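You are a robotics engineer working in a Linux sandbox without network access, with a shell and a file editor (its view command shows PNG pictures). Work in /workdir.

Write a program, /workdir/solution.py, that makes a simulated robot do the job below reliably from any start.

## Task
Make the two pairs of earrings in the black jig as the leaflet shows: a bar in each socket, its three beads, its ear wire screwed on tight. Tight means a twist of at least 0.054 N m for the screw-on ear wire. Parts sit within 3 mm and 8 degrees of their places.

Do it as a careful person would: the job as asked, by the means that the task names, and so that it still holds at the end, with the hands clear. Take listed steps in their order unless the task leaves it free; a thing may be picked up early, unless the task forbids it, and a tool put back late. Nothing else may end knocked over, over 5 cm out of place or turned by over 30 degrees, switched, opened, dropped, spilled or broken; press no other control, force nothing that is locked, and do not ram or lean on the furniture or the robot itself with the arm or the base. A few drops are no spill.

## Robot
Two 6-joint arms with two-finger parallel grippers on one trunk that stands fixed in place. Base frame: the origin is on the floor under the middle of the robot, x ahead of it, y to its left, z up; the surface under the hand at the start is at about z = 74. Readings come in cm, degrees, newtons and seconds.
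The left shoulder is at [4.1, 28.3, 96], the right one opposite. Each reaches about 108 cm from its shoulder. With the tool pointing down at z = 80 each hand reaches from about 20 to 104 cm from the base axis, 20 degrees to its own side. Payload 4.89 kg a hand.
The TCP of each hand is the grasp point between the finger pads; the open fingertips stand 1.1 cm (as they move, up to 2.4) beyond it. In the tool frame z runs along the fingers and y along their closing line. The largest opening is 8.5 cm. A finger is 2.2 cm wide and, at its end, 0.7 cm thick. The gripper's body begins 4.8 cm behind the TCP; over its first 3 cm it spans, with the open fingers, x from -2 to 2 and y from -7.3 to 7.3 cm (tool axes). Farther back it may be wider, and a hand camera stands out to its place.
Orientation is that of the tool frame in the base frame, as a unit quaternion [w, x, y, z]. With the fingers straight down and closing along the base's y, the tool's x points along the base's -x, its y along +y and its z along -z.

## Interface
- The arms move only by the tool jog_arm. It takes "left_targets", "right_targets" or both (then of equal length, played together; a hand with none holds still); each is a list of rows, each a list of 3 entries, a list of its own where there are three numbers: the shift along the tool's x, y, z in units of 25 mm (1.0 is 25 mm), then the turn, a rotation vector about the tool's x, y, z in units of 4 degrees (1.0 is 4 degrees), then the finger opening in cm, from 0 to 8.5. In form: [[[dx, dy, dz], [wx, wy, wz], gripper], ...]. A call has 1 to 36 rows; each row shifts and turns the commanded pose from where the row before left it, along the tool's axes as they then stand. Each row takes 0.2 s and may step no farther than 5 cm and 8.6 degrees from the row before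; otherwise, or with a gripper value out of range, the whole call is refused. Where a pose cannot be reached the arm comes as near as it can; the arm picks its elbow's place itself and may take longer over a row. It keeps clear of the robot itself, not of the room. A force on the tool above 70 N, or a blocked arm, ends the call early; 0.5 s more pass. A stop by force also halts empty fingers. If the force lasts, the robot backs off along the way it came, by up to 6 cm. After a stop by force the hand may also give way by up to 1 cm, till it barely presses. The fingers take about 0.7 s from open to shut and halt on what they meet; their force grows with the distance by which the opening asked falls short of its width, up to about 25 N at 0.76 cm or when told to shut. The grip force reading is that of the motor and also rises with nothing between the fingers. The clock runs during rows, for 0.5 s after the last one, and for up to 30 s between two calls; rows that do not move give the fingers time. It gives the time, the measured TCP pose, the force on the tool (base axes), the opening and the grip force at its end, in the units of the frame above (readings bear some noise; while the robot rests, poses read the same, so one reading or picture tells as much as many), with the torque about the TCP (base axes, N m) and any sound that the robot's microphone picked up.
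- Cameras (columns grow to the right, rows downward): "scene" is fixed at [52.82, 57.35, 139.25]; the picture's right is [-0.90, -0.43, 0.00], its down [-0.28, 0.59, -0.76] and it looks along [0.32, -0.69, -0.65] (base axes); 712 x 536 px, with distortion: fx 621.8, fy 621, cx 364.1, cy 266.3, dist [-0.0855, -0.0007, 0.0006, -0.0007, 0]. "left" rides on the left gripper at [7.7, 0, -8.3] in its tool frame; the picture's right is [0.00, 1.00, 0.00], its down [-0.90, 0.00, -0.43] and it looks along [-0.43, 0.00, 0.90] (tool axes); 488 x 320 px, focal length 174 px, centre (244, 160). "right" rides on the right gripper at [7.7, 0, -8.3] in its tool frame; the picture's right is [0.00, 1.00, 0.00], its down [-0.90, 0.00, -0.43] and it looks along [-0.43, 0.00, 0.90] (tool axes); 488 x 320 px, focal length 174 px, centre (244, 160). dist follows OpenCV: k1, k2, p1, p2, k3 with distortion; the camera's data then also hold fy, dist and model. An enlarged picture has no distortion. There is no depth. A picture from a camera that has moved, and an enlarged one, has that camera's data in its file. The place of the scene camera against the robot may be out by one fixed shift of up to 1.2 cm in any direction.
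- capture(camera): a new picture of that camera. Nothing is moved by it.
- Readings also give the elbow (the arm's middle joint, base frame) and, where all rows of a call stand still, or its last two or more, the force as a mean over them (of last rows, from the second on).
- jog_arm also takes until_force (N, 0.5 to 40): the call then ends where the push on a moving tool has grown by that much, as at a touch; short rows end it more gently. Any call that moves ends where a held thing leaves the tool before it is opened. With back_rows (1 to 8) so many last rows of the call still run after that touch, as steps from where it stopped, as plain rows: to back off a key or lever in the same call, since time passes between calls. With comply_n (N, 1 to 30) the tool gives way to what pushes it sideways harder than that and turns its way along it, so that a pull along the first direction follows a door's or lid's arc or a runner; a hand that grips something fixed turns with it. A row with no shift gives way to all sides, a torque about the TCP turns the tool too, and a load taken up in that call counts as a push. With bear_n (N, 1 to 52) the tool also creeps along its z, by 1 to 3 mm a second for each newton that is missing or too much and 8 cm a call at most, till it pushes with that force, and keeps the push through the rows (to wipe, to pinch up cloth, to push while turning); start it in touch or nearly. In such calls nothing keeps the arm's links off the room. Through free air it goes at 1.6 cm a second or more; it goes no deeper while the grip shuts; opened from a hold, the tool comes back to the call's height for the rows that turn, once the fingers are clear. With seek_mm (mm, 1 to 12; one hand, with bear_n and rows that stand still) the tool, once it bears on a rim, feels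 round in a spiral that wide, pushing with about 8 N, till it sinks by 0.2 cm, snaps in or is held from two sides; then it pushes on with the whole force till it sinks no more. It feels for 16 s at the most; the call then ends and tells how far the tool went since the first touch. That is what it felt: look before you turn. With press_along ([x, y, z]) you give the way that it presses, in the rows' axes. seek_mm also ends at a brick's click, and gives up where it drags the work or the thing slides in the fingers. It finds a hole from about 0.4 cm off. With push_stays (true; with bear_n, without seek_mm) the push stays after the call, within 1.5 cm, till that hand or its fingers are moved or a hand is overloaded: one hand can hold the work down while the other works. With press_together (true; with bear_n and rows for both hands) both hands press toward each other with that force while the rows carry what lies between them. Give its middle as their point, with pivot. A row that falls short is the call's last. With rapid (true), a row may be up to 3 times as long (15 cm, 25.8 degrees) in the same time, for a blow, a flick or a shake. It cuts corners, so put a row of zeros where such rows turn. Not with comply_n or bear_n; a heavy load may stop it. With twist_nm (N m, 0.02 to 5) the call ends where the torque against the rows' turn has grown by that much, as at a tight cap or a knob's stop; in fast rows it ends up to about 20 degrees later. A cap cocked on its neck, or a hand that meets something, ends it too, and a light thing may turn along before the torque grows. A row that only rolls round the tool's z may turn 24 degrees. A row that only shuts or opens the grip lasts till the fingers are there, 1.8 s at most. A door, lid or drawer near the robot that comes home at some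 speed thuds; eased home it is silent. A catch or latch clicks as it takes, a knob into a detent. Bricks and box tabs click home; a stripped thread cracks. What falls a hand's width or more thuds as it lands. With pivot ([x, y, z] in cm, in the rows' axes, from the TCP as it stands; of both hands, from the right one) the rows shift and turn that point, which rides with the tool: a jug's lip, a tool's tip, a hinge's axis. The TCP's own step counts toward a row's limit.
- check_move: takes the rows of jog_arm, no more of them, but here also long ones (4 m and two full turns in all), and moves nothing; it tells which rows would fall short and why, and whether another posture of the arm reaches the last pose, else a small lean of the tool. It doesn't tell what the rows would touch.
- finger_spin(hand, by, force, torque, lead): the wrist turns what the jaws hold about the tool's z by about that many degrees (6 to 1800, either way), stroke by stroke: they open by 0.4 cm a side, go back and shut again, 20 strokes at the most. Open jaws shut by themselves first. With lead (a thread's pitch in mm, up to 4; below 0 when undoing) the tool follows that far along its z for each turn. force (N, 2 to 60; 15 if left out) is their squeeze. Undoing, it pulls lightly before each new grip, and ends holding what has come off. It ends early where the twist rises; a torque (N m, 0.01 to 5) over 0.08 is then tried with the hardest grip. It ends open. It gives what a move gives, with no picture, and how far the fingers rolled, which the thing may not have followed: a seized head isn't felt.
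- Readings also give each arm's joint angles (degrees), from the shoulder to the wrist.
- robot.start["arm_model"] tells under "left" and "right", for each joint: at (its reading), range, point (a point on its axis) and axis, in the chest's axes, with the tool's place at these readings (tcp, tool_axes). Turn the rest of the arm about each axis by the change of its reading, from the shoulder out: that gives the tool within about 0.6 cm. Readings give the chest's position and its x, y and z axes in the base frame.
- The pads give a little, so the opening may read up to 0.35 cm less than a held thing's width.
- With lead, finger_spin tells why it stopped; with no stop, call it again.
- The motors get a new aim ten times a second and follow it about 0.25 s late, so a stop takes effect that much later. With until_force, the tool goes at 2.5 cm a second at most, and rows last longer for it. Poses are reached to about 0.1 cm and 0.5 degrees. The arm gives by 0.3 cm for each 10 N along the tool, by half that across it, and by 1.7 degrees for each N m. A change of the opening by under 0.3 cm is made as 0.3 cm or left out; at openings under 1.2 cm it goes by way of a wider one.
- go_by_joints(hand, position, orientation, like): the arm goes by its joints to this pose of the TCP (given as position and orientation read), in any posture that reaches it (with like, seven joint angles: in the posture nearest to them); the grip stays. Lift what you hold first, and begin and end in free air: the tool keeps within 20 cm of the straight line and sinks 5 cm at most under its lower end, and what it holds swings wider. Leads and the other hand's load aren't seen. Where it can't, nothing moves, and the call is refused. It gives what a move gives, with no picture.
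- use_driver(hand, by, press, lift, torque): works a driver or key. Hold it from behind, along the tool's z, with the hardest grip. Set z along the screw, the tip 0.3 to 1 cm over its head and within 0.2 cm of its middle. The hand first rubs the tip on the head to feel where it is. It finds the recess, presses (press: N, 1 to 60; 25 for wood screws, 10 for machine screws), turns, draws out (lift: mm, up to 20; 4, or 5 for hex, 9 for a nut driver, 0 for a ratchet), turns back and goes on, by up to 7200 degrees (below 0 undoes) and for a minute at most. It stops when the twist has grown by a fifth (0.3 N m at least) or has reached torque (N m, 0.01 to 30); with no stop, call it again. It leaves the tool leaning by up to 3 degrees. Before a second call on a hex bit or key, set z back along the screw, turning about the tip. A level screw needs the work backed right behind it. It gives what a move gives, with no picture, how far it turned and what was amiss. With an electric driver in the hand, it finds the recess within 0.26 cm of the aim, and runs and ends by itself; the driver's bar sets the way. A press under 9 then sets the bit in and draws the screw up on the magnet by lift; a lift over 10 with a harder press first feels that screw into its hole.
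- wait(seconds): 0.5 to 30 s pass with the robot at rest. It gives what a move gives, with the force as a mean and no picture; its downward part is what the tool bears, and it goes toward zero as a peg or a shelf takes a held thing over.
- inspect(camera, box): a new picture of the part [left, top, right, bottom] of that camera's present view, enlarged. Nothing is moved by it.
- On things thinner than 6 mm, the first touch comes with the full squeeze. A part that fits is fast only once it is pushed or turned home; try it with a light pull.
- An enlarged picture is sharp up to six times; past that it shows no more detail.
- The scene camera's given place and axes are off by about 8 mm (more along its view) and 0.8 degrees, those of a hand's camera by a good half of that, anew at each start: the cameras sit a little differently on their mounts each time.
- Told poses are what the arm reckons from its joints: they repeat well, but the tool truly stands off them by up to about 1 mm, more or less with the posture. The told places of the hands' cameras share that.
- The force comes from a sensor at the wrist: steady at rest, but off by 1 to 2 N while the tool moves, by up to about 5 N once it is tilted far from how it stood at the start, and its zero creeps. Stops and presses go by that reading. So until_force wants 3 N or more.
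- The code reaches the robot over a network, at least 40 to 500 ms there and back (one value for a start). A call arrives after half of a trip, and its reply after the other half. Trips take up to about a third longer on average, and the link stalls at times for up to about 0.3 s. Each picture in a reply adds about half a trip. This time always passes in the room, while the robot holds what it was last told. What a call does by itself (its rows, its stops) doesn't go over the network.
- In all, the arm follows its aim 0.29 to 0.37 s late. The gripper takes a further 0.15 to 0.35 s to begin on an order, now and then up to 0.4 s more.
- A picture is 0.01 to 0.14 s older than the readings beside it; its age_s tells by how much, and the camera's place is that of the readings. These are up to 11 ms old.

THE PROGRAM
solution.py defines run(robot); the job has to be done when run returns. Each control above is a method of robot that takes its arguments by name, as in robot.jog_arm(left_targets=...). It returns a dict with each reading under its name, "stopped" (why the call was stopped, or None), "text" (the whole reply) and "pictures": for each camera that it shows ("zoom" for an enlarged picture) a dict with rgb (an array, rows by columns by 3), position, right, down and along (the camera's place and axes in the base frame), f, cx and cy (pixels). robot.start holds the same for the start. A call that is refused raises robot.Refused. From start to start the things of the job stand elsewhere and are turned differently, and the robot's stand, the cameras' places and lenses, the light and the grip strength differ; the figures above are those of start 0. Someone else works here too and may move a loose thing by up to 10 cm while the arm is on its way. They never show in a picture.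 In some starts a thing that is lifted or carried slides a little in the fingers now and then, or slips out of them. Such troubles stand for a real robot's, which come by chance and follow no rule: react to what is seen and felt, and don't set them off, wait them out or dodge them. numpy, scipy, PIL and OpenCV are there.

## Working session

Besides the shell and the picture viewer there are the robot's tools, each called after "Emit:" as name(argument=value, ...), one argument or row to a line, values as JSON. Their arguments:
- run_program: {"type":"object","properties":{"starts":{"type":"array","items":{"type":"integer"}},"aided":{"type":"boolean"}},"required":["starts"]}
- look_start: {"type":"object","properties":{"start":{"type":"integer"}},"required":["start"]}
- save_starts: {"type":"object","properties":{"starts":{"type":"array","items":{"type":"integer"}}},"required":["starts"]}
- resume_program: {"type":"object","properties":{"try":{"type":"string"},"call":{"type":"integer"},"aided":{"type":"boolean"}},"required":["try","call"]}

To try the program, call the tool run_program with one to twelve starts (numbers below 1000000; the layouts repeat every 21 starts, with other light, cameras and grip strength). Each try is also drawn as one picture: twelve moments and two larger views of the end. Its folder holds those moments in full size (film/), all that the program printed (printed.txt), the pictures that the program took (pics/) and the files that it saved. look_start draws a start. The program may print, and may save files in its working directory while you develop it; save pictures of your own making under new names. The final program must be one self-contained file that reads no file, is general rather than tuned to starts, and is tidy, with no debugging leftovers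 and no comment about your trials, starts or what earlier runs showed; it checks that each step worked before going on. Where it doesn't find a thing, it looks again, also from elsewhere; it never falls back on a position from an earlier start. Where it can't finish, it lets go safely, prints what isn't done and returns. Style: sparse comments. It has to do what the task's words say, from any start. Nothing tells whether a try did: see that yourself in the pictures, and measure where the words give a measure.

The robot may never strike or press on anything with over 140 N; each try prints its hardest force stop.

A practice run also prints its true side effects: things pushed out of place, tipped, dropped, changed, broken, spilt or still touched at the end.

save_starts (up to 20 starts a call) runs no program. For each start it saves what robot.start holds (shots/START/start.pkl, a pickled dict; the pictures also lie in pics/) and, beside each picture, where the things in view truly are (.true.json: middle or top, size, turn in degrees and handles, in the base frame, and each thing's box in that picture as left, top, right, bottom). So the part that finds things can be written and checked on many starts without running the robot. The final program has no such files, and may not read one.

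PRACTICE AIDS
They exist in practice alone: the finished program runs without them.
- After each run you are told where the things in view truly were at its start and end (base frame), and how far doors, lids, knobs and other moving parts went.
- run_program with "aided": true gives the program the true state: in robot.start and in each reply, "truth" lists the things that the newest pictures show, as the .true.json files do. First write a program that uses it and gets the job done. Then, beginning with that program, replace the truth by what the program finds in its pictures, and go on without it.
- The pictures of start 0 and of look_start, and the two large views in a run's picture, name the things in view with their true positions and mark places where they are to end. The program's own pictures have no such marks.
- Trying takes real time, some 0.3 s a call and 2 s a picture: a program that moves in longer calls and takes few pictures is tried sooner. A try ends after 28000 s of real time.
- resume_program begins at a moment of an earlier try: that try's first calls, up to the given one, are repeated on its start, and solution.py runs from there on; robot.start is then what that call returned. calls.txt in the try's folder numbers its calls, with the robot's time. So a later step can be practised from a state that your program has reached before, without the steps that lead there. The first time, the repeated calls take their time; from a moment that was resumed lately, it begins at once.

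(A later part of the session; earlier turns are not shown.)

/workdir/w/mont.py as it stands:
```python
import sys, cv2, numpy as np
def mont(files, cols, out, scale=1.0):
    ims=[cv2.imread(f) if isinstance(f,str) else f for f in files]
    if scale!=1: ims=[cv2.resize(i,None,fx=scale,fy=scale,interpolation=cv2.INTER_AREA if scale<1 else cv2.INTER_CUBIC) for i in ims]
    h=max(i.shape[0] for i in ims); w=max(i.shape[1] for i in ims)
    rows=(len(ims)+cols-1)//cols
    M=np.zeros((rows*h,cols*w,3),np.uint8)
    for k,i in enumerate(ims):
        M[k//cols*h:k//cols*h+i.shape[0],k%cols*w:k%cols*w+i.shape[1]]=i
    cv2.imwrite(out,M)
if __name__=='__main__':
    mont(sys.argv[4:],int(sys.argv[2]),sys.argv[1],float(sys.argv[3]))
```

```bash
cd /workdir; cat src/j_screw.py src/k_run.py; sed -n 1,86p src/c_jig.py
```

```text
def bracing(socket, yaw=0):
    return leaning((0, SOCKETS[socket], STEPS[1][1]), (.2, 0, 1.8), yaw, 57)


def turning(socket, yaw, lean):
    return Pose.holding((0, SOCKETS[socket], STEPS[4][1]), (0, 0, FINGERTIP - .5), yaw, lean)


def roles(bench, socket):
    """The arm that turns the ear wire, the lean that it needs to reach it, and the arm that holds the bar."""
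    options = []
    for arm, lean in product(bench.arms, np.arange(0, 6, .5)):
        pose = turning(socket, bearing(-arm.base), lean * arm.outward(place_of(4, socket)))
        if arm.reaches(pose, LEAST_BEND) and bench.allows(bench.other(arm), bracing(socket)):
            options.append((lean - min(arm.solve(pose)[2], 40) / 100 + (arm.base[0] < bench.other(arm).base[0] - 30), arm, pose.lean))
    if not options:
        raise LookupError('the arms do not reach the earring')
    _, arm, lean = min(options, key=lambda option: option[0])
    return arm, lean, bench.other(arm)


def brace(bench, arm, socket):
    """Takes the first bead by its flats, since the socket alone would let the earring spin."""
    pose, bead = bracing(socket), bench.stacks[socket][1]
    arm.grip = 3
    bench.travel(arm, pose.moved([-3.5, 0, 1]))
    score, seen = recheck(arm, bead, BEAD.standing)
    if score < .35:
        raise Trouble('the first bead is not in its place')
    pose = arm.solve(pose.moved((seen.centre - bead.centre) * [0, .5, 0]))[0]
    arm.go(pose.moved([-1.5, 0, 0]), pose, settle=1)
    arm.trim(pose.p)
    arm.set_grip(0)
    note('brace', arm.name, arm.opening, arm.force, arm.squeeze, round(bearing(seen.R[:, 0])), quiet=True)  #DBG
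    if not 1.3 < arm.opening < 1.7:
        raise Trouble('the fingers did not close on the first bead')


def take_cap(bench, arm, socket, lean):
    """Brings the open fingers down round the ear wire's cap, with room in the wrist for half a turn."""
    wire = bench.stacks[socket][-1]

    def pose():
        yaw = bearing(wire.R[:, 0])
        level, roll, _, _ = arm.solve(turning(socket, yaw, lean))
        return turning(socket, level.yaw - roll + np.clip(wrap(roll - 97, 180) + 97, 25, 169), lean)

    arm.grip = 2.7
    bench.travel(arm, arm.within_reach(pose().moved(5 * UP)))
    score, seen = recheck(arm, wire, WIRE.standing)
    if score < .42:
        raise Trouble('the ear wire is not on its bar')
    wire.R = upright(seen.R)
    goal = pose()
    arm.go(arm.within_reach(goal.moved(3.4 * UP)), goal.moved(1.2 * UP), settle=1)
    arm.trim(goal.p + 1.2 * UP)
    if arm.feel(-1.2 * UP, step=.3):
        raise Trouble('a finger met the ear wire')


def rolling(arm, by, rate):
    count = int(abs(by) / rate) + 1
    return [((0, 0, 0), (0, 0, by / count), arm.grip)] * count


def seated(arm, zero, twist):
    """Turns on in small steps; tells whether the ear wire stands up to that twist."""
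    for _ in range(5):
        note('  twist', round(arm.twist - zero, 3), arm.opening, round(arm.pose.yaw), arm.reply['stopped'] and arm.reply['stopped'][:17], quiet=True)  #DBG
        if not arm.reply['stopped'] and arm.twist - zero > (twist if arm.opening < 1.3 else TIGHT):
            return True
        arm.jog(rolling(arm, 5.5, 3) + arm.still(2))
    return False


def screw(arm, quick_strokes):
    """Turns the ear wire in half turns, which keep its hook between the pads, till it is tight."""
    for stroke in range(22):
        zero, end = arm.twist, arm.pose.yaw - 180
        arm.set_grip(0)
        if not 1 < arm.opening < 1.5:
            raise Trouble('the fingers are not on the cap')
        twist = np.clip(.006 * arm.squeeze, 1.5 * TIGHT, 3 * TIGHT)
        while arm.pose.yaw > end + 4:
            ran = arm.jog(rolling(arm, arm.pose.yaw - end, 21 if stroke < quick_strokes else 6) + arm.still(2), twist_nm=twist)
            note('  stroke', stroke, ran, round(arm.twist - zero, 3), round(zero, 2), arm.opening, arm.force, quiet=True)  #DBG
            if (not ran or arm.twist - zero > twist) and seated(arm, zero, twist):
                note('tight', stroke, round(end + 180 - arm.pose.yaw), round(arm.twist - zero, 3), arm.opening, 't', arm.reply['time_s'])  #DBG
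                return
            if arm.opening > 1.5 or not arm.reaches(arm.pose, 0):
                raise Trouble('the cap slips in the fingers')
        arm.grip = 2.7
        if not arm.jog(arm.still() + rolling(arm, -180, 23) + arm.still(2)):
            raise Trouble('the hand was stopped while screwing')
    raise Trouble('the ear wire does not get tight')


def tighten(bench, socket, quick_strokes):
    arm, lean, helper = roles(bench, socket)
    wire = bench.stacks[socket][-1]
    if norm(arm.p - arm.home.p) > 1 and arm.p[2] < 11:
        bench.park(arm)
    hook = None
    try:
        brace(bench, helper, socket)
        take_cap(bench, arm, socket, lean)
        hook = bearing(wire.R[:, 0]) - arm.pose.yaw
        screw(arm, quick_strokes)
    finally:
        if arm.p[2] < 9:
            arm.set_grip(2.7)
            arm.go(arm.within_reach(arm.pose.moved(6 * UP)))
        if hook is not None:
            wire.R = turn([0, 0, arm.pose.yaw + hook])
            # Screwing has dragged the bar to the end of its play in the socket.
            helper.go(helper.solve(bracing(socket, 7).moved(helper.p - bracing(socket).p))[0], settle=1)
        if apart(helper.p, wire.centre) < 3:
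            helper.set_grip(3)
            helper.go(helper.pose.moved([-3.5, 0, 1]))
    return arm


def finish(bench, socket, quick_strokes):
    try:
        if confirm(bench, tighten(bench, socket, quick_strokes), socket):
            bench.tight.add(socket)
    except Trouble:
        note('TROUBLE tighten', socket, _tb.format_exc()[-120:])  #DBG
        relocate(bench)
        confirm(bench, bench.nearest_arm(np.zeros(3)), socket)


def withdraw(bench):
    """Lays down what is still held and takes both hands clear."""
    for arm in sorted(bench.arms, key=lambda arm: -arm.p[2]):
        try:
            if arm.load:
                lay_down(bench, arm, 0)
            bench.park(arm)
        except (Trouble, arm.robot.Refused):
            arm.load = None
            arm.set_grip(3)
            arm.shift(-8 * arm.R[:, 2], until_force=10)


def assemble(bench):
    """Takes the leaflet's steps in order, going back where a part is found to have left its place."""
    for _ in range(32):
        unfinished = [socket for socket in range(len(SOCKETS)) if socket not in bench.tight]
        unfinished = [socket for socket in unfinished if socket in ONLY]  #DBG
        if not unfinished:
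            return
        socket = min(unfinished, key=lambda socket: min(len(bench.stacks[socket]), len(STEPS) - 1))
        fresh = len(bench.stacks[socket]) < len(STEPS)
        try:
            if fresh:
                add_part(bench, socket)
            if len(bench.stacks[socket]) == len(STEPS):
                finish(bench, socket, FREE_STROKES if fresh else 0)
        except Trouble:
            note('TROUBLE outer', _tb.format_exc()[-400:])  #DBG
            withdraw(bench)
    raise LookupError('too many tries failed')


def undone(bench):
    for socket in range(len(SOCKETS)):
        if not bench or socket not in bench.tight:
            parts = [names[socket] for names, _ in STEPS[len(bench.stacks[socket]) if bench else 0:]]
            yield f'earring {socket + 1}: ' + ', '.join(parts + ['tightening'])


def run(robot):
    bench = None
    try:
        jig = find_jig(robot)
        bench = Bench([Arm(robot, name, jig) for name in ('left', 'right')])
        for arm in bench.arms:
            calibrate(bench, arm)
        locate_leaflet(bench)
        survey(bench)
        note('survey', 'missing', missing(bench), 't', bench.arms[0].reply['time_s'])  #DBG
        assemble(bench)
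    except (Trouble, LookupError, robot.Refused) as trouble:
        note(_tb.format_exc()[-700:])  #DBG
        print(f'Stopped because {trouble}. Not done:', '; '.join(undone(bench)))
    if bench:
        withdraw(bench)


def search_jig(view):
    """Looks for a pink and a teal stripe on a dark bar; gives a score and the jig."""
    cell, z = .25, TABLE_HEIGHT + 2.1
    x, y = np.meshgrid(np.arange(35, 125, cell), np.arange(-60, 60, cell), indexing='ij')
    grid = np.stack([x, y, 0 * x + z], -1)
    pixels = view.pixel(grid)
    seen = view.shows(pixels)
    image = sample(view.image, pixels)
    r, g, b = np.moveaxis(image / (image.max(-1, keepdims=True) + 25), -1, 0)
    pink, teal = (blur(np.clip(tint, 0, .25) * seen, .8)
                  for tint in (np.minimum(r - g, 2 * (b - g) + .15), np.minimum(g - r, 2 * (b - r))))
    light = blur(np.log(image.mean(-1) + 20), 1.5)

    def at(field, yaw, *spots):
        shifts = Frame(yaw=yaw).place([(*s, 0) for s in spots]) / cell
        return np.array([cv2.warpAffine(field, np.float32([[1, 0, -dy], [0, 1, -dx]]), field.shape[::-1])
                         for dx, dy, _ in shifts])

    best = (0, None)
    for yaw in range(-180, 180, 5):
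        stripes = [at(f, yaw, *[(-2.05, s * t) for t in (1.4, 3.4, 5.4, 7.4)]).mean(0)
                   - at(f, yaw, (-4.2, s * 4.4), (0, s * 4.4), (-2.05, -s * 4.4)).max(0) for f, s in ((pink, 1), (teal, -1))]
        dark = (at(light, yaw, (5.5, 6), (5.5, -6), (-6, 6), (-6, -6)).mean(0)
                - at(light, yaw, (1.7, 0), (1.7, 4.4), (1.7, -4.4), (1.7, 8), (1.7, -8)).mean(0))
        score = np.sqrt(np.maximum(stripes[0], 0) * np.maximum(stripes[1], 0)) * np.clip(dark * 2 + .2, 0, 1)
        i = np.unravel_index(score.argmax(), score.shape)
        if score[i] > best[0]:
            best = (score[i], Frame(grid[i] + .36 * UP, yaw))
    return best


def jig_edges():
    """Points on the rims of the rings and stripes, their tangents, and the colour that falls off outward."""
    a = np.arange(0, 360, 10.)
    edges = [(1.054 * heading(a) + [0, y, 0], heading(a + 90), (1, 0, 0)) for y in SOCKETS]
    for y0, y1, colour in ((.8, 8, (1, 0, 0)), (-8, -.8, (0, 1, 0))):
        corners = np.array([[-2.49, y0, -.36], [-1.6, y0, -.36], [-1.6, y1, -.36], [-2.49, y1, -.36]])
        for a, b, count in zip(corners, np.roll(corners, -1, 0), (4, 16, 4, 16)):
            edges.append((np.linspace(a, b, count + 2)[1:-1], np.tile(unit(b - a), (count, 1)), colour))
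    return (np.vstack([e[0] for e in edges]), np.vstack([e[1] for e in edges]),
            np.vstack([np.tile(e[2], (len(e[0]), 1)) for e in edges]).astype(np.float32))


def snap(profiles, offsets, reach):
    """The place and height of each profile's best peak near its middle."""
    k = np.clip(np.argmax(profiles * np.exp(-.5 * (offsets / reach) ** 2), 1), 1, len(offsets) - 2)
    a, b, c = (profiles[np.arange(len(k)), k + d] for d in (-1, 0, 1))
    return offsets[k] + np.clip(.5 * (a - c) / np.minimum(a - 2 * b + c, -1e-6), -1, 1) * (offsets[1] - offsets[0]), b


def fit_jig(views, fix, free_mount):
    """Fits the jig, and the camera's mount too if free; gives both and the share of edges that agree."""
    points, tangents, colours = jig_edges()
    x = np.r_[np.zeros(4), fix]
    slack = np.r_[.1, .1, 1 if free_mount else 30, .01, np.full(6, 1 if free_mount else 1e3)]
    prior = x.copy()
    for stage, reach in enumerate((4, 4, 3, 2, 2)):
        now, found = Frame(x[:3], x[3]), []
        for view in views:
            u = view.correct(x[4:]).pixel(now.place(points))
            n = unit(view.pixel(now.place(points + .01 * tangents)) - u)[:, ::-1] * [-1, 1]
            m = np.flatnonzero(view.shows(u, 6))
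            u, n = u[m], n[m]

            def fall(at):
                return ((sample(view.image, at - .5 * n) - sample(view.image, at + .5 * n)) * colours[m]).sum(-1)

            if stage == 0:
                steps = np.arange(-1.8, 1.8, .07) if free_mount else np.arange(-6, 6, .13)
                shifted = view.pixel(points[m] + np.array(list(product(steps, steps, [0])))[:, None])
                u = shifted[np.sqrt(np.maximum(fall(shifted), 0)).sum(1).argmax()]
            offsets = np.arange(-reach - .5, reach + .6, .5)
            d, height = snap(fall(u + offsets[:, None, None] * n).T, offsets, reach)
            good = height > 2.5
            found.append((m[good], (u + d[:, None] * n)[good], n[good], len(m)))

        def misfit(x):
            placed = Frame(x[:3], x[3]).place(points)
            return np.concatenate([((view.correct(x[4:]).pixel(placed[m]) - u) * n).sum(1)
                                   for view, (m, u, n, _) in zip(views, found)] + [(x - prior) * slack])

        x = least_squares(misfit, x, loss='soft_l1', f_scale=.5).x
    agree = (abs(misfit(x)[:-10]) < 1).sum() / max(sum(f[3] for f in found), 50)
    return Frame(x[:3], x[3]), x[4:], agree
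```

```bash
cd /workdir; ls runs/038_start27 | head; grep -n -v '^\s*$' runs/038_start27/notes.txt | awk -F: '$1>0' | sed -n '1,400p' | grep -n -E 'TROUBLE|plan|ex |spot|grip|held' | sed -n '1,140p' | cut -c1-170 | tail -110
```

```text
calls.txt
film
film.png
log.pkl
notes.txt
pics
printed.txt
solution.py
35:35:100   ex bar 0.75 [ 5.45 18.12 -1.16] 0
36:36:100 plan bar 0 left [ 5.45 18.12 -1.16] lies 0 tilt 0 [-0.   -0.01  4.78] 1.5 1.0 (-15, 0) t 156.2
38:38:105 grip bar left 0.21 [-0.01  0.02 -0.  ]
40:40:108 held 0.66 [-0.    0.12 -0.01] [0.06 0.07]
46:46:118   ex bar 0.75 [ 5.49 13.52 -1.12] 0
47:47:118 plan bar 1 left [ 5.49 13.52 -1.12] lies 0 tilt 0 [-0.01 -0.01  4.78] 1.5 1.0 (-15, 0) t 188.4
49:49:123 grip bar left 0.21 [-0.01 -0.04  0.03]
50:50:125 TROUBLE bar 1 <run_path>.Trouble: the hand was stopped on its way stopped in row 1 (left hand): the held thing left the tool; the commanded pose is now the meas
51:51:130   ex bar 0.61 [ 5.44 13.6  -1.34] 0
52:52:130   ex rondelle 0.51 [ 5.62 13.67 -1.31] 0
53:53:130   ex wire 0.58 [ 5.28 13.6  -1.41] 0
54:54:134   ex bar 0.51 [ 5.12 13.72 -1.12] 0
55:55:134   ex rondelle 0.5 [ 5.7  13.14 -1.  ] 90
56:56:134   ex wire 0.51 [ 5.19 13.72 -1.3 ] 0
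57:57:167   ex bar 0.73 [  5.54 -13.49  -1.15] 0
58:58:167 plan bar 1 right [  5.54 -13.49  -1.15] lies 0 tilt 0 [-0.    0.01  4.78] 1.5 1.0 (15, 0) t 280.0
60:60:172 grip bar right 0.21 [0.01 0.05 0.03]
62:62:175 held 0.77 [-0.   -0.03 -0.  ] [ 0.05 -0.24]
68:68:185   ex bar 0.76 [  5.57 -18.08  -1.13] 0
69:69:185 plan bar 2 right [  5.57 -18.08  -1.13] lies 0 tilt 0 [-0.    0.    4.78] 1.5 1.0 (15, 0) t 312.3
71:71:190 grip bar right 0.21 [-0.04 -0.03 -0.01]
73:73:193 held 0.68 [-0.01 -0.05 -0.04] [ 0.05 -0.37]
79:79:205   ex rondelle 0.49 [-2.17 -9.09  0.35] 90
80:80:205   ex wire 0.58 [ -2.74 -10.2   -1.3 ] 91
81:81:205   ex bar 0.53 [-2.63 -8.9  -0.01] 93
82:82:209   ex rondelle 0.51 [-2.14 -9.09 -0.93] 93
83:83:209   ex wire 0.56 [-2.32 -8.97 -1.08] 87
84:84:209   ex bar 0.49 [-3.35 -9.63 -1.16] 90
85:85:209 spot [-2.4 -9.2] None None
86:86:215   ex rondelle 0.61 [  2.72 -16.79  -1.21] 90
87:87:215   ex wire 0.73 [  2.97 -16.6   -1.11] 88
88:88:215 spot [  2.7 -16. ] None wire
89:89:219   ex rondelle 0.66 [  5.43 -13.33  -1.41] 0
90:90:219   ex wire 0.61 [  5.46 -13.37  -1.52] 0
91:91:219   ex bar 0.26 [  5.27 -13.35  -1.09] 0
92:92:223   ex rondelle 0.67 [  5.7  -13.62  -1.51] 0
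93:93:223   ex wire 0.43 [  5.71 -13.63  -1.49] 0
94:94:223   ex bar 0.36 [  5.57 -13.64  -1.21] 0
95:95:223 spot [  4.7 -12.9] None None
96:96:227   ex rondelle 0.62 [  5.31 -13.47  -1.53] 0
97:97:227   ex wire 0.51 [  5.39 -13.45  -1.24] 0
98:98:227   ex bar 0.29 [  5.36 -13.65  -1.23] 0
99:99:231   ex rondelle 0.66 [  5.71 -13.64  -1.42] 0
100:100:231   ex wire 0.43 [  5.54 -13.38  -1.36] 0
101:101:231   ex bar 0.35 [  5.55 -13.63  -1.4 ] 0
102:102:231 spot [  6.  -13.5] None None
103:103:235   ex rondelle 0.68 [  5.62 -18.16  -1.32] 0
104:104:235   ex wire 0.49 [  5.63 -18.15  -1.26] 0
105:105:235   ex bar 0.4 [  5.32 -18.12  -1.17] 97
106:106:239   ex rondelle 0.72 [  5.71 -18.24  -1.4 ] 0
107:107:239   ex wire 0.47 [  5.68 -18.3   -1.34] 0
108:108:239   ex bar 0.35 [  5.6  -18.21  -1.15] 0
109:109:239 spot [  6.  -18.1] None None
110:110:243   ex rondelle 0.69 [  5.55 -18.32  -1.41] 0
111:111:243   ex wire 0.54 [  5.64 -18.19  -1.19] 0
112:112:243   ex bar 0.39 [  5.5  -18.18  -1.37] 0
113:113:247   ex rondelle 0.61 [  5.61 -18.23  -1.21] 0
114:114:247   ex wire 0.55 [  5.44 -18.12  -1.11] 90
115:115:247   ex bar 0.36 [  5.48 -18.22  -1.37] 0
116:116:247 spot [  4.7 -17.6] None None
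117:117:251   ex rondelle 0.52 [ 2.26 -9.08 -0.98] 86
118:118:251   ex wire 0.4 [ 2.6  -8.85 -1.1 ] 0
119:119:251   ex bar 0.41 [ 3.21 -9.68  0.26] 92
120:120:251 spot [ 1.9 -9.1] None None
121:121:258   ex rondelle 0.55 [ 5.27 13.77 -1.21] 22
122:122:258   ex wire 0.45 [ 5.47 13.69 -1.23] 0
123:123:258   ex bar 0.43 [ 5.2  13.7  -1.15] 0
124:124:258 spot [ 5.5 12.9] None None
125:125:262   ex rondelle 0.47 [ 5.15 13.53 -1.24] 0
126:126:262   ex wire 0.54 [ 5.54 13.5  -1.2 ] 86
127:127:262   ex bar 0.49 [ 5.06 13.69 -0.93] 101
128:128:266   ex rondelle 0.62 [ 5.57 13.41 -1.01] 89
129:129:266   ex wire 0.73 [ 4.86 13.94 -1.09] 88
130:130:266 spot [ 4.7 14.1] None wire
131:131:270   ex rondelle 0.78 [ 5.44 18.12 -1.28] 25
132:132:270 spot [ 4.6 17.6] None rondelle
133:133:274   ex rondelle 0.43 [2.96 8.73 0.28] 94
134:134:274   ex wire 0.56 [1.11 7.96 0.17] 92
135:135:274   ex bar 0.45 [ 2.71 10.05 -0.05] 90
136:136:278   ex rondelle 0.42 [1.45 9.78 0.14] 92
137:137:278   ex wire 0.64 [1.41 7.64 0.2 ] 86
138:138:278 spot [2.2 9. ] None wire
139:139:289   ex rondelle 0.68 [  5.39 -17.94  -1.51] 0
140:140:289   ex wire 0.59 [  5.46 -17.9   -1.5 ] 0
141:141:289   ex bar 0.42 [  5.5  -17.95  -1.08] 92
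142:142:293   ex rondelle 0.7 [  5.45 -18.05  -1.5 ] 0
143:143:293   ex wire 0.56 [  5.49 -18.2   -1.32] 82
144:144:293   ex bar 0.36 [  5.61 -18.25  -1.1 ] 0
145:145:293 spot [  5.9 -17.7] None None
146:146:297   ex rondelle 0.61 [  5.52 -18.22  -1.15] 0
147:147:297   ex wire 0.5 [  5.36 -18.16  -1.43] 0
148:148:297   ex bar 0.31 [  5.36 -18.24  -1.19] 0
149:149:301   ex rondelle 0.71 [  5.71 -18.22  -1.32] 0
150:150:301   ex wire 0.44 [  5.49 -17.99  -1.42] 0
151:151:301   ex bar 0.47 [  5.49 -18.08  -1.18] 93
152:152:301 spot [  5.8 -18.9] None None
153:153:353   ex rondelle 0.66 [  5.63 -18.26  -1.51] 0
154:154:353   ex wire 0.53 [  5.32 -18.09  -1.39] 0
155:155:353   ex bar 0.31 [  5.46 -18.28  -1.38] 0
156:156:357   ex rondelle 0.66 [  5.69 -18.21  -1.35] 0
157:157:357   ex wire 0.48 [  5.7  -18.04  -1.42] 0
158:158:357   ex bar 0.43 [  5.55 -18.16  -0.96] 99
159:159:357 spot [  6.1 -18.9] None None
160:160:371   ex rondelle 0.65 [  5.5  -13.65  -1.2 ] 0
161:161:371   ex wire 0.54 [  5.38 -13.52  -1.49] 0
162:162:371   ex bar 0.31 [  5.36 -13.52  -1.31] 0
163:163:375   ex rondelle 0.67 [  5.71 -13.5   -1.55] 0
164:164:375   ex wire 0.5 [  5.39 -13.43  -1.34] 0
165:165:375   ex bar 0.38 [  5.57 -13.65  -1.31] 0
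166:166:375 spot [  6.2 -13.3] None None
```

```bash
cd /workdir; cat w/lib.py; cat w/pcs.py; cat w/showfit.py; cat dev/wrap.py
```

```text
import pickle,sys,time,glob,json,os
sys.path.insert(0,'/workdir/w')
from mont import mont
for _f in sorted(glob.glob('/workdir/src/*.py')): exec(compile(open(_f).read(),_f,'exec'))
def note(*a,**k): pass
np.set_printoptions(precision=2,suppress=True,linewidth=200)
def rundir(n): return glob.glob(f'/workdir/runs/{n:03d}_*' if isinstance(n,int) else f'/workdir/runs/{n[0]:03d}_start{n[1]}')[0]
def dec(reply):
    d=dict(reply); d['pictures']={k:dict(p,rgb=cv2.imdecode(p['rgb'],1)) for k,p in reply['pictures'].items()}; return d
def load(n): return pickle.load(open(rundir(n)+'/log.pkl','rb'))
def tagged(n):
    "(tag args, tag kw, View, last pose reply) for each picture"
    cal={};tag=None;last=None;out=[]
    for name,kw,r in load(n):
        if name=='tag':
            tag=(r,kw)
            if 'origin' in kw: cal[r[1]]=(Frame(kw['origin'],kw['yaw']),kw['fix'])
        elif name in('inspect',):
            if kw['camera'] in cal:
                v=View(dec(r)['pictures']['zoom'],*cal[kw['camera']]); v.frame=cal[kw['camera']][0]; v.truth=r.get('truth'); v.cam=kw['camera']; v.reply=last
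                out.append((tag[0],tag[1],v))
        else: last=r
    return out
def bgr(v): return np.ascontiguousarray(v.rgb[...,::-1])
def groups(runs):
    "close looks grouped per spot"
    out=[]
    for n in runs:
        key=None
        for t,k,v in tagged(n):
            if t[0]!='close': continue
            if 'spot' not in k:
                nm=k['thing']['name']; k['spot']=(v.frame.local(k['thing']['centre']),1,'silver' if 'rond' in nm else nm.split()[1])
            kk=tuple(k['spot'][0])
            if kk!=key: out.append(dict(run=n,spot=k['spot'],thing=k['thing'],views=[])); key=kk
            out[-1]['views'].append(v)
    return out
def draw(shape,v,c,R,size=2.4,out=280,text=''):
    u0=v.pixel(c+R@(shape.points.max(0)+shape.points.min(0))/2); k=out/(size*v.scale(c))
    M=np.array([[k,0,out/2-k*u0[0]],[0,k,out/2-k*u0[1]]]); im=cv2.warpAffine(bgr(v),M,(out,out),flags=cv2.INTER_CUBIC)
    for u in shape.seen(v,c,R)[1]: cv2.circle(im,tuple(np.round((M@np.r_[u,1])*16).astype(int).tolist()),14,(0,255,0),-1,cv2.LINE_AA,4)
    cv2.putText(im,text,(2,14),0,.5,(0,0,255),1); return im
class Stub:
    def __init__(s,start): s.start=start
_starts={}
def bench_of(n,st):
    if n not in _starts:
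        _starts[n]=pickle.load(open(f'/workdir/shots/{n[1]%21}/start.pkl','rb'))
        f=rundir(n)+'/start.pkl'
        if not os.path.exists(f): pickle.dump({k:v for k,v in load(n)[0][2].items() if k!='pictures'},open(f,'wb'))
        _starts[n]=pickle.load(open(f,'rb'))
    P=lambda p:p and Part(p[0],np.array(p[1]),np.array(p[2]),p[3]); arms=[]
    for name,(o,yaw,fix,grip,ld) in zip(('left','right'),st['arms']):
        a=Arm(Stub(_starts[n]),name,Frame(o,yaw)); a.fix,a.grip,a.load=np.array(fix),grip,P(ld); arms.append(a)
    b=Bench(arms); b.loose=[P(p) for p in st['loose']]; b.stacks=[[P(p) for p in s] for s in st['stacks']]; b.tight=set(st['tight']); return b
def states(n):
    f=rundir(n)+'/states.pkl'
    if not os.path.exists(f): pickle.dump([l[1]['state'] for l in load(n) if l[0]=='tag' and 'state' in l[1]],open(f,'wb'))
    return pickle.load(open(f,'rb'))
def ex_views(g):
    vs=[]; J=Frame(*g['cal'][:2])
    for i,cam,p,r in g['pics']:
        v=View(dict(p,rgb=cv2.imdecode(p['rgb'],1)),J,g['cal'][2]); w,x,y,z=r[cam+'_orientation']; R=J.R.T@Rotation.from_quat([x,y,z,w]).as_matrix()
        for box,side in product(hand_boxes(r[cam+'_opening'])[:3],(1,-1)): v.hide(corners(box)*[1,side,1]@R.T+J.local(r[cam+'_position']),2)
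        vs.append(v)
    return vs
# pcs.py cols scale run_start:call ...
exec(open('/workdir/w/lib.py').read())
ims=[]
for a in sys.argv[3:]:
    r,cs=a.split(':'); n=tuple(map(int,r.split('_'))); L=[l for l in load(n) if l[0]!='tag']
    m={i:l for i,l in enumerate(L) if l[0] in('inspect','capture')}
    for c in map(int,cs.split(',')):
        c=min(m,key=lambda k:abs(k-c)); p=list(dec(m[c][2])['pictures'].values())[0]
        im=cv2.resize(np.ascontiguousarray(p['rgb'][...,::-1]),(488,320)); cv2.putText(im,f's{n[1]} {c}',(4,22),0,.8,(0,0,255),2); ims.append(im)
mont(ims,int(sys.argv[1]),'/workdir/w/m1.png',float(sys.argv[2]))
# showfit.py cols run_start:call,... : overlay expected (red) and found (green) of the 're' notes
exec(open('/workdir/w/lib.py').read())
ims=[]
for a in sys.argv[2:]:
    r,cs=a.split(':'); n=tuple(map(int,r.split('_'))); want=set(map(int,cs.split(','))); i=-1; cal={}; last=None
    for name,kw,d in load(n):
        if name!='tag':
            i+=1
            if name=='inspect': last=(i,kw,d)
        elif 'origin' in kw: cal[d[1]]=(Frame(kw['origin'],kw['yaw']),kw['fix'])
        elif 'found' in kw and last[0] in want:
            v=View(dec(last[2])['pictures']['zoom'],*cal[last[1]['camera']]); nm,c,R=kw['part']; sh=KINDS[nm].shape; im=bgr(v)
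            for (cc,RR),col in (((c,R),(0,0,255)),(kw['found'],(0,255,0))):
                for u in sh.seen(v,cc,RR)[1]: cv2.circle(im,tuple(np.round(u*16).astype(int).tolist()),14,col,-1,cv2.LINE_AA,4)
            im=cv2.resize(im,(488,320)); cv2.putText(im,f's{n[1]} {last[0]} {d[2]}',(4,22),0,.7,(0,0,255),2); ims.append(im)
mont(ims,int(sys.argv[1]),'/workdir/w/m1.png',.95)


import pickle as _pk, time as _tm, traceback as _tb
class _Rec:
    def __init__(s, robot):
        s.r, s.start, s.Refused, s.log = robot, robot.start, robot.Refused, []
        s.add('start', {}, robot.start)
    def add(s, name, kw, reply):
        d = dict(reply, real=_tm.time())
        d['pictures'] = {k: dict(p, rgb=cv2.imencode('.png', np.asarray(p['rgb']), [cv2.IMWRITE_PNG_COMPRESSION, 1])[1]) for k, p in (reply.get('pictures') or {}).items()}
        s.log.append((name, kw, d))
    def tag(s, *a, **k):
        s.log.append(('tag', k, a))
    def __getattr__(s, name):
        def call(**kw):
            reply = getattr(s.r, name)(**kw)
            s.add(name, kw, reply)
            s.last = reply
            return reply
        return call
_NOTES = []
def note(*a, quiet=False, **k):
    text = ' '.join(str(x) for x in a)
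    n = sum(l[0] != 'tag' for l in REC.log) - 1 if hasattr(REC, 'add') else REC.i - 1
    REC.tag(*[x if isinstance(x, (str, int, float, np.ndarray)) else str(x) for x in a], **k)
    _NOTES.append(f'{n} {text}')
    if not quiet or not hasattr(REC, 'add'): print(n, text)
_run = run
def run(robot):
    global REC
    np.set_printoptions(precision=2, suppress=True, linewidth=200)
    REC = _Rec(robot)
    t0 = _tm.time()
    try:
        _run(REC)
    except Exception:
        print(_tb.format_exc()[-1500:])
    finally:
        open('notes.txt', 'w').write('\n'.join(_NOTES) + '\n')
        _pk.dump(REC.log, open('log.pkl', 'wb'))
        print('calls', sum(l[0] != 'tag' for l in REC.log), 'real', round(_tm.time() - t0), 'cpu', round(_tm.process_time()))
```

```bash
cd /workdir; python3 w/pcs.py 3 1.0 38_27:121,130,134,258,262,266,270,219,235
```

```text
(no output)
```

View /workdir/w/m1.png

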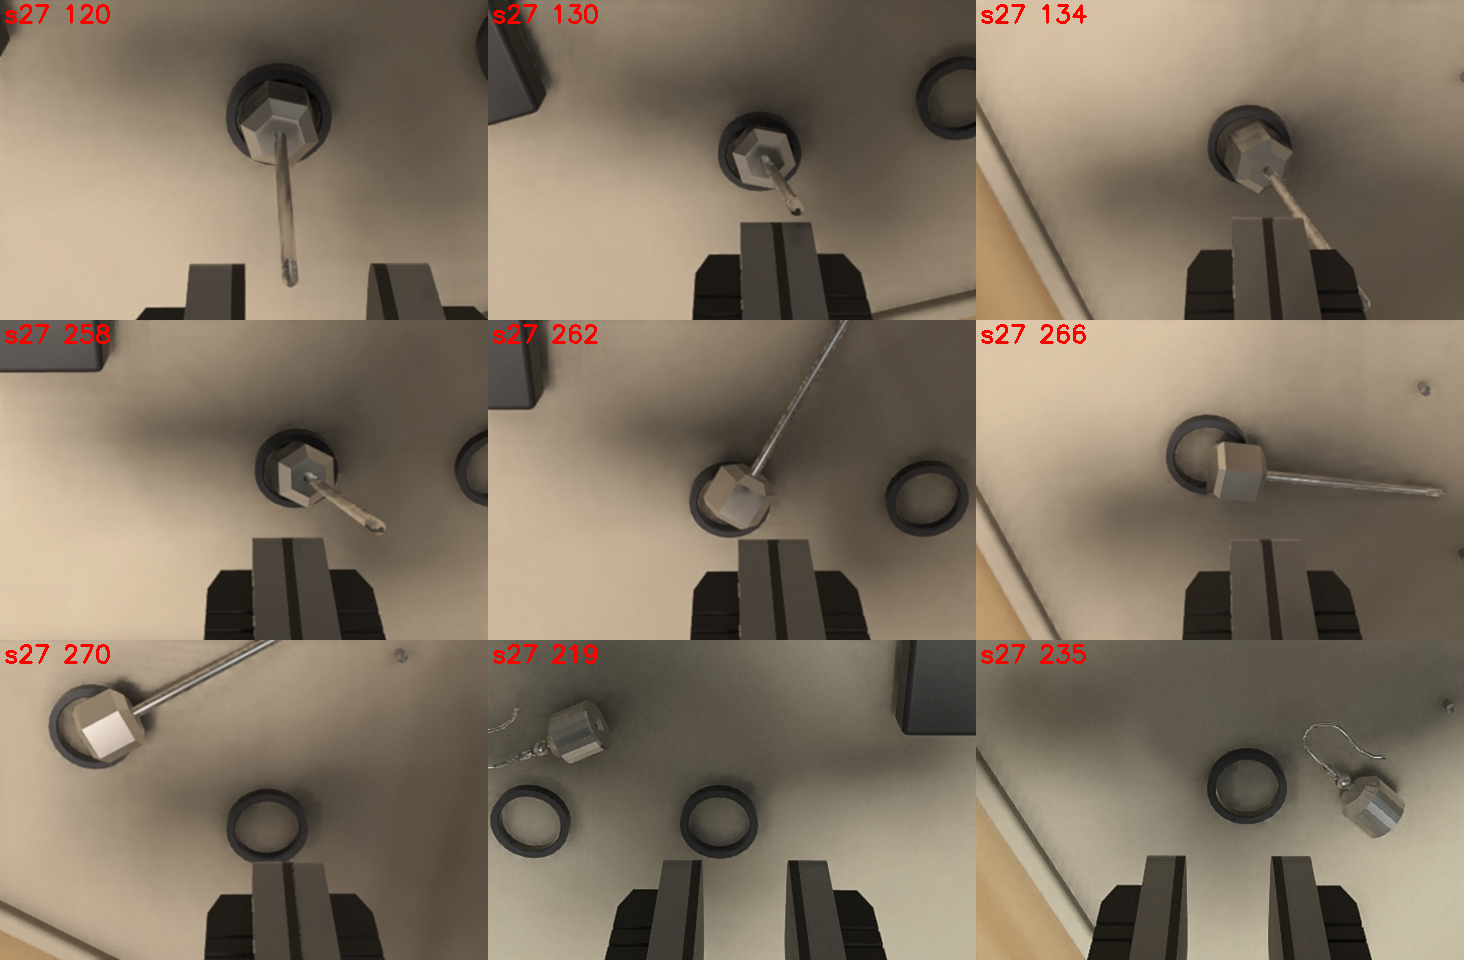

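```bash
cd /workdir; awk '$1>=600' runs/038_start15/notes.txt | cut -c1-170 | head -120; tail -5 runs/038_start15/printed.txt | cut -c1-300
```

```text
602   stroke 10 True 0.0 0.0 1.19 [ 0.2 -0.  -0.5]
605   stroke 11 True -0.01 0.02 1.19 [ 0.2  0.4 -0.7]
608   stroke 12 True 0.02 0.0 1.19 [-0.2  0.9 -0.5]
611   stroke 13 True 0.03 0.0 1.19 [ 0.2  0.4 -0.5]
614   stroke 14 False 0.09 0.0 1.19 [ 1.2 -0.4 -0.2]
614   twist 0.09 1.19 71 stopped in row 3 
615   twist 0.39 1.23 65 None
615 tight 14 12 0.39 1.23 t 1030.2
621   re wire 0.86 [-0.08 -0.12 -0.01] 0
621 plan wire 2 right [-16.05 -19.82  -1.15] lies 90 tilt 0 [ 1.09 -0.75  1.93] 4.093583972119023 1.9 None t 1036.3
624   re wire 0.85 [-0.05 -0.01 -0.01] 0
627 grip wire right 1.15 [-0.01  0.03  0.06]
628 LAY DOWN wire 2
639   ex wire 0.54 [-10.21   0.11  -1.28] 0
639   ex rondelle 0.62 [-10.17   0.27  -1.  ] 91
643   ex wire 0.46 [-10.33   0.12  -1.3 ] 0
643   ex rondelle 0.62 [-10.17   0.23  -0.91] 87
643 not there wire [-9.51 -0.02 -1.17]
649   ex rondelle 0.46 [-10.01  -0.17  -1.28] 0
649   ex wire 0.52 [-10.05   0.04  -1.26] 83
653   ex rondelle 0.7 [-10.14   0.25  -0.93] 90
653   ex wire 0.44 [-10.29   0.16  -1.33] 0
653 spot [-10.2  -0.4] None None
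661   ex rondelle 0.56 [-10.3    0.13  -1.06] 45
661   ex wire 0.49 [-10.12   0.03  -1.21] 88
665   ex rondelle 0.58 [-10.07   0.26  -1.09] 24
665   ex wire 0.4 [-10.28   0.08  -1.01] 0
665 spot [-10.  -0.] None None
694 plan wire 2 right [-19.03   1.48  -1.89] lies 89 tilt 0 [-0.66  1.03  1.89] 4.269803412403595 2.3 None t 1164.2
697   re wire 0.89 [-0.02 -0.05 -0.  ] 0
700 grip wire right 3.04 [0.01 0.04 0.04]
701 LAY DOWN wire 2
712   ex wire 0.72 [-9.45 -3.03 -1.08] 86
712 plan wire 2 right [-9.45 -3.03 -1.08] lies 86 tilt -36 [-0.8   0.    2.06] 2.5 4.4 (13, 50) t 1199.1
714   re wire 0.77 [ 0.11  0.01 -0.  ] 0
717 grip wire right 1.15 [-0.05 -0.05  0.04]
720   re wire 0.89 [-0.03  0.06  0.02] 4
720 held 0.89 [-0.    0.06 -0.02] [-1.46 -2.54]
721   re teal 0.69 [ 0.   -0.04 -0.01] 0
724   push True 0.11 [ 0.4 -0.  -1.9]
724   push True 0.11 [ 0.4 -0.  -1.9]
724 push wire True 0.11 [0.02 0.08] [ 0.4 -0.  -1.9]
729   re wire 0.76 [ 0.11 -0.02  0.1 ] 0
732   re purple 0.7 [-0.   -0.08 -0.02] 0
734 brace left 1.47 [-0.8 -1.3  0. ] 41.9 21
736   re wire 0.68 [0.02 0.03 0.  ] 0
740   stroke 0 True 0.01 0.0 1.19 [-1.5 -0.4 -0.9]
743   stroke 1 True 0.0 -0.01 1.19 [-1.8 -0.6 -0.8]
746   stroke 2 True -0.02 0.0 1.19 [-2.1 -0.4 -0.3]
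749   stroke 3 True 0.03 -0.03 1.19 [-1.2 -0.4 -0.5]
752   stroke 4 True 0.02 -0.01 1.19 [-0.9 -0.7  0.2]
755   stroke 5 True -0.01 -0.01 1.19 [-1.  -0.6 -0.7]
758   stroke 6 True -0.03 0.02 1.19 [-1.4 -0.6 -0.3]
761   stroke 7 True 0.03 -0.02 1.15 [-1.1 -0.9 -0.3]
764   stroke 8 True 0.01 -0.01 1.15 [-0.7 -0.4 -0.3]
767   stroke 9 True 0.01 -0.03 1.15 [-1.4 -0.7 -0.4]
770   stroke 10 True -0.02 0.01 1.15 [-1.2 -0.6 -0.3]
773   stroke 11 True 0.03 -0.01 1.15 [0.3 0.4 0. ]
776   stroke 12 True 0.06 -0.01 1.15 [-0.6  1.5 -0.6]
779   stroke 13 False 0.01 -0.01 1.19 [-0.4  0.  -0.5]
779   twist 0.01 1.19 -45 stopped in row 29
780   twist 0.24 1.19 -50 None
780 tight 13 169 0.24 1.19 t 1365.7
786   re wire 0.74 [-0.09  0.05 -0.01] 0
793   ex rondelle 0.48 [-9.97 -0.18 -1.34] 0
793   ex wire 0.51 [-10.08   0.24  -1.18] 65
797   ex rondelle 0.61 [-10.12   0.23  -0.96] 91
797   ex wire 0.54 [-10.07  -0.02  -1.02] 91
797 spot [-10.2  -0.4] None None
803   ex rondelle 0.71 [  5.42 -13.62  -1.55] 0
803   ex wire 0.56 [  5.36 -13.43  -1.51] 0
807   ex rondelle 0.67 [  5.42 -13.53  -1.53] 0
807   ex wire 0.54 [  5.52 -13.7   -1.4 ] 0
807 spot [  5.9 -13.7] None None
811   ex rondelle 0.71 [  5.58 -18.23  -1.48] 0
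811   ex wire 0.44 [  5.55 -18.16  -1.28] 0
815   ex rondelle 0.74 [  5.58 -18.24  -1.18] 26
815   ex wire 0.42 [  5.63 -18.09  -1.55] 0
815 spot [  4.7 -17.6] None None
819   ex rondelle 0.72 [  5.56 -18.29  -1.56] 0
819   ex wire 0.53 [  5.32 -18.13  -1.52] 0
823   ex rondelle 0.73 [  5.69 -18.23  -1.55] 0
823   ex wire 0.5 [  5.68 -18.17  -1.57] 0
823 spot [  5.9 -18.3] None None
827   ex rondelle 0.69 [  5.5  -13.73  -1.48] 0
827   ex wire 0.53 [  5.53 -13.58  -1.42] 0
831   ex rondelle 0.71 [  5.52 -13.71  -1.5 ] 0
831   ex wire 0.57 [  5.5  -13.73  -1.46] 0
831 spot [  4.8 -13. ] None None
838   ex rondelle 0.76 [ 5.48 13.54 -1.4 ] 0
838   ex wire 0.61 [ 5.53 13.41 -1.29] 0
842   ex rondelle 0.64 [ 5.65 13.38 -1.53] 0
842   ex wire 0.39 [ 5.33 13.5  -1.44] 0
842 spot [ 6.  13.5] None None
846   ex rondelle 0.65 [ 5.57 18.03 -1.44] 0
846   ex wire 0.46 [ 5.55 17.99 -1.61] 0
850   ex rondelle 0.66 [ 5.59 17.92 -1.53] 0
850   ex wire 0.4 [ 5.61 18.06 -1.66] 0
850 spot [ 5.9 17.5] None None
854   ex rondelle 0.68 [ 5.61 18.01 -1.33] 0
854   ex wire 0.45 [ 5.57 18.04 -1.33] 0
858   ex rondelle 0.7 [ 5.59 18.04 -1.36] 23
858   ex wire 0.41 [ 5.6  18.02 -1.66] 0
858 spot [ 4.8 17.5] None None
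865   ex rondelle 0.49 [-9.97 -0.16 -1.32] 0
865   ex wire 0.53 [-10.26   0.22  -0.98] 63
869   ex rondelle 0.67 [-10.13   0.24  -0.94] 90
869   ex wire 0.42 [-10.22   0.05  -1.23] 0
869 spot [-10.1  -0.1] None None
874   ex rondelle 0.58 [-10.4    0.15  -0.92] 92
874   ex wire 0.44 [-10.26   0.14  -1.36] 0
878   ex rondelle 0.6 [-10.5    0.17  -0.98] 89
878   ex wire 0.56 [-10.29  -0.03  -0.95] 84
878 spot [-10.4   1.1] None None
887   ex rondelle 0.68 [  5.37 -18.03  -1.53] 0
887   ex wire 0.62 [  5.36 -18.03  -1.49] 0
891   ex rondelle 0.66 [  5.62 -18.28  -1.58] 0
891   ex wire 0.47 [  5.4  -18.09  -1.37] 0
891 spot [  5.5 -17.7] None None
943   ex rondelle 0.71 [  5.52 -18.31  -1.52] 0
    raise LookupError(f'no {name} is to be found')
LookupError: no wire is to be found

Stopped because no wire is to be found. Not done: earring 4: wire, tightening
calls 1174 real 3440 cpu 257
```

```bash
cd /workdir; python3 w/pcs.py 3 1.0 38_15:624,637,639,641,643,651,653,661,665
```

```text
(no output)
```

View /workdir/w/m1.png

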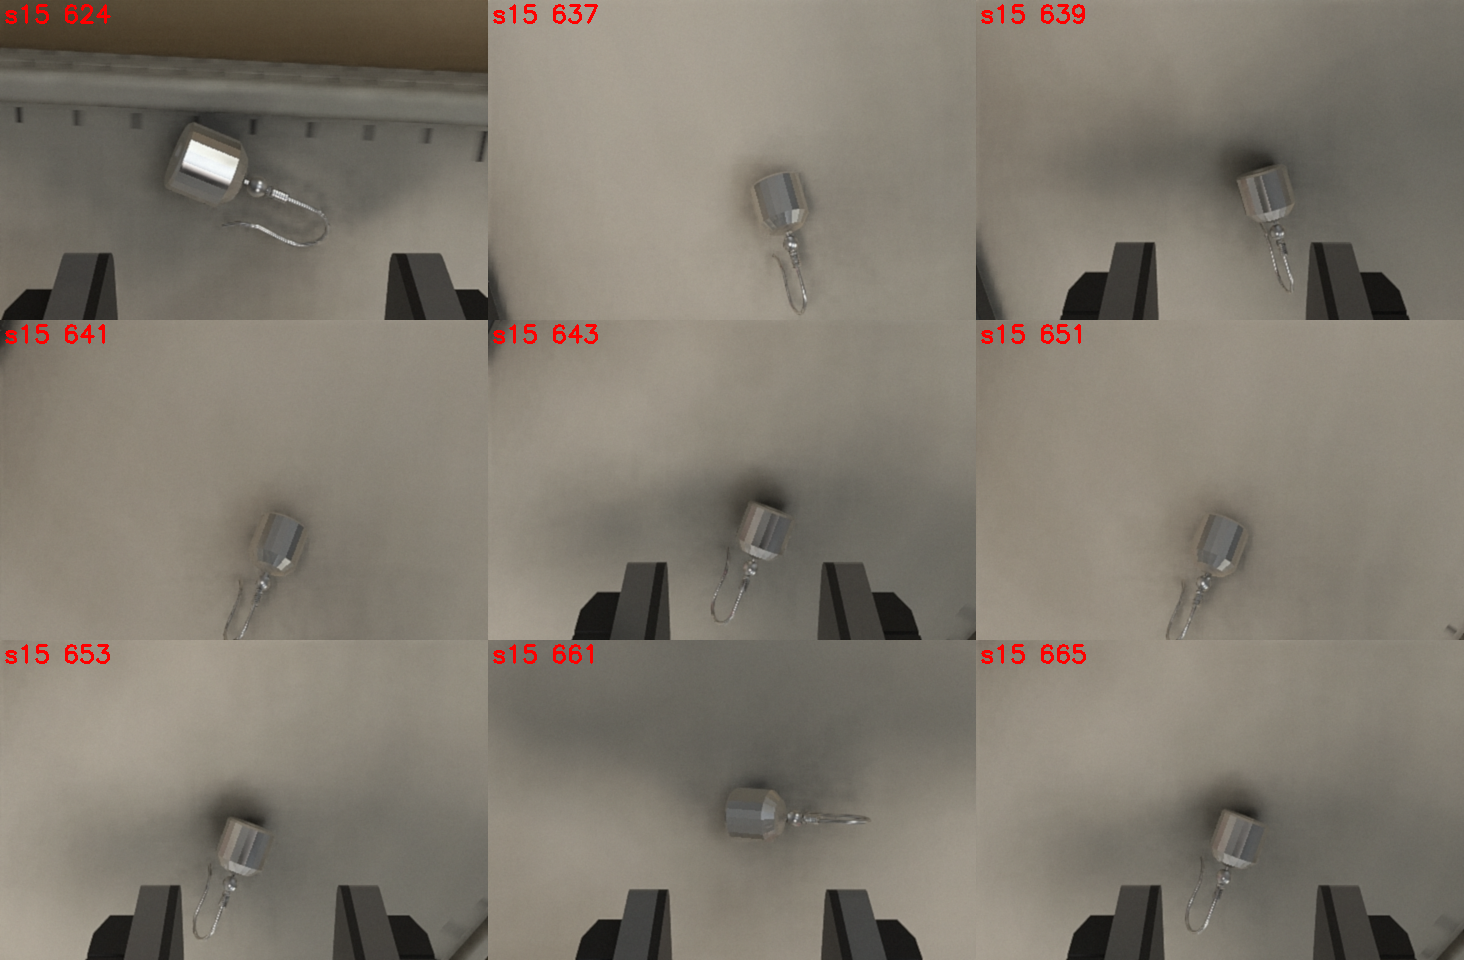

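```bash
cd /workdir; for s in 0 20 3 12 13 15 16 22 23 26 27 31; do echo "== $s: LAY $(grep -c 'LAY DOWN' runs/038_start$s/notes.txt) TROUBLE $(grep -c TROUBLE runs/038_start$s/notes.txt) leant $(grep -ci 'lean' runs/038_start$s/calls.txt)"; done; awk '$1>=400 && $1<=500' runs/038_start23/notes.txt | grep -v ' ex ' | cut -c1-150
```

```text
== 0: LAY 2 TROUBLE 0 leant 0
== 20: LAY 3 TROUBLE 1 leant 0
== 3: LAY 3 TROUBLE 1 leant 0
== 12: LAY 2 TROUBLE 1 leant 0
== 13: LAY 5 TROUBLE 0 leant 0
== 15: LAY 5 TROUBLE 0 leant 0
== 16: LAY 6 TROUBLE 1 leant 0
== 22: LAY 1 TROUBLE 0 leant 0
== 23: LAY 11 TROUBLE 4 leant 0
== 26: LAY 2 TROUBLE 1 leant 0
== 27: LAY 0 TROUBLE 1 leant 0
== 31: LAY 1 TROUBLE 0 leant 0
408 spot [-15.9   4. ] pink pink
412 plan pink 1 left [-16.04   4.1   -0.94] lies 56 tilt 0 [0.83 0.   1.78] 2.5478580414675362 3.5 None t 626.5
414   re pink 0.82 [-0.02 -0.   -0.  ] 0
417 grip pink left 1.52 [ 0.06 -0.03  0.05]
418 LAY DOWN pink 1
427 plan pink 1 left [-9.72  2.74 -0.92] lies 55 tilt -12 [0.   0.   2.06] 2.8 2.5 (-8, 43) t 653.5
429   re pink 0.73 [ 0.03 -0.01 -0.  ] 0
432 grip pink left 1.48 [ 0.04  0.03 -0.01]
435   re pink 0.73 [ 0.12 -0.06 -0.18] 0
435 held 0.73 [ 0.04 -0.05  0.22] [ 0.03 -0.01]
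436   re rondelle 0.65 [-0.02  0.07 -0.01] 0
436 LAY DOWN pink 1
445 plan pink 1 left [-12.12   2.84  -0.94] lies 55 tilt -12 [-0.   -0.    2.06] 2.8 2.5 (-7, 43) t 688.8
447   re pink 0.73 [ 0.03 -0.04 -0.  ] 0
450 grip pink left 1.48 [-0.03 -0.03 -0.02]
453   re pink 0.75 [ 0.1  -0.09 -0.16] 0
453 held 0.75 [ 0.03 -0.08  0.19] [0.   0.01]
454   re rondelle 0.66 [-0.03  0.06 -0.02] 0
454 LAY DOWN pink 1
463 plan pink 1 left [-12.11   2.84  -0.92] lies 55 tilt -12 [-0.   -0.    2.06] 2.8 2.5 (-7, 43) t 725.5
465   re pink 0.76 [ 0.04  0.02 -0.  ] 0
468 grip pink left 1.48 [ 0.01  0.04 -0.04]
471   re pink 0.76 [ 0.12 -0.06 -0.18] 0
471 held 0.76 [ 0.04 -0.04  0.22] [ 0.02 -0.  ]
472   re rondelle 0.61 [-0.02  0.05 -0.01] 0
472 LAY DOWN pink 1
481 plan pink 1 left [-12.11   2.93  -0.92] lies 55 tilt -12 [-0.    0.    2.06] 2.8 2.5 (-7, 43) t 762.3
483   re pink 0.75 [ 0.05 -0.03 -0.  ] 0
486 grip pink left 1.48 [0.06 0.   0.  ]
489   re pink 0.73 [ 0.12 -0.06 -0.18] 0
489 held 0.73 [ 0.04 -0.04  0.22] [0.03 0.02]
490   re rondelle 0.68 [-0.01  0.08 -0.01] 0
490 LAY DOWN pink 1
499 plan pink 1 left [-12.06   2.86  -0.89] lies 55 tilt -12 [ 0.   -0.    2.06] 2.8 2.5 (-7, 43) t 799.5
```

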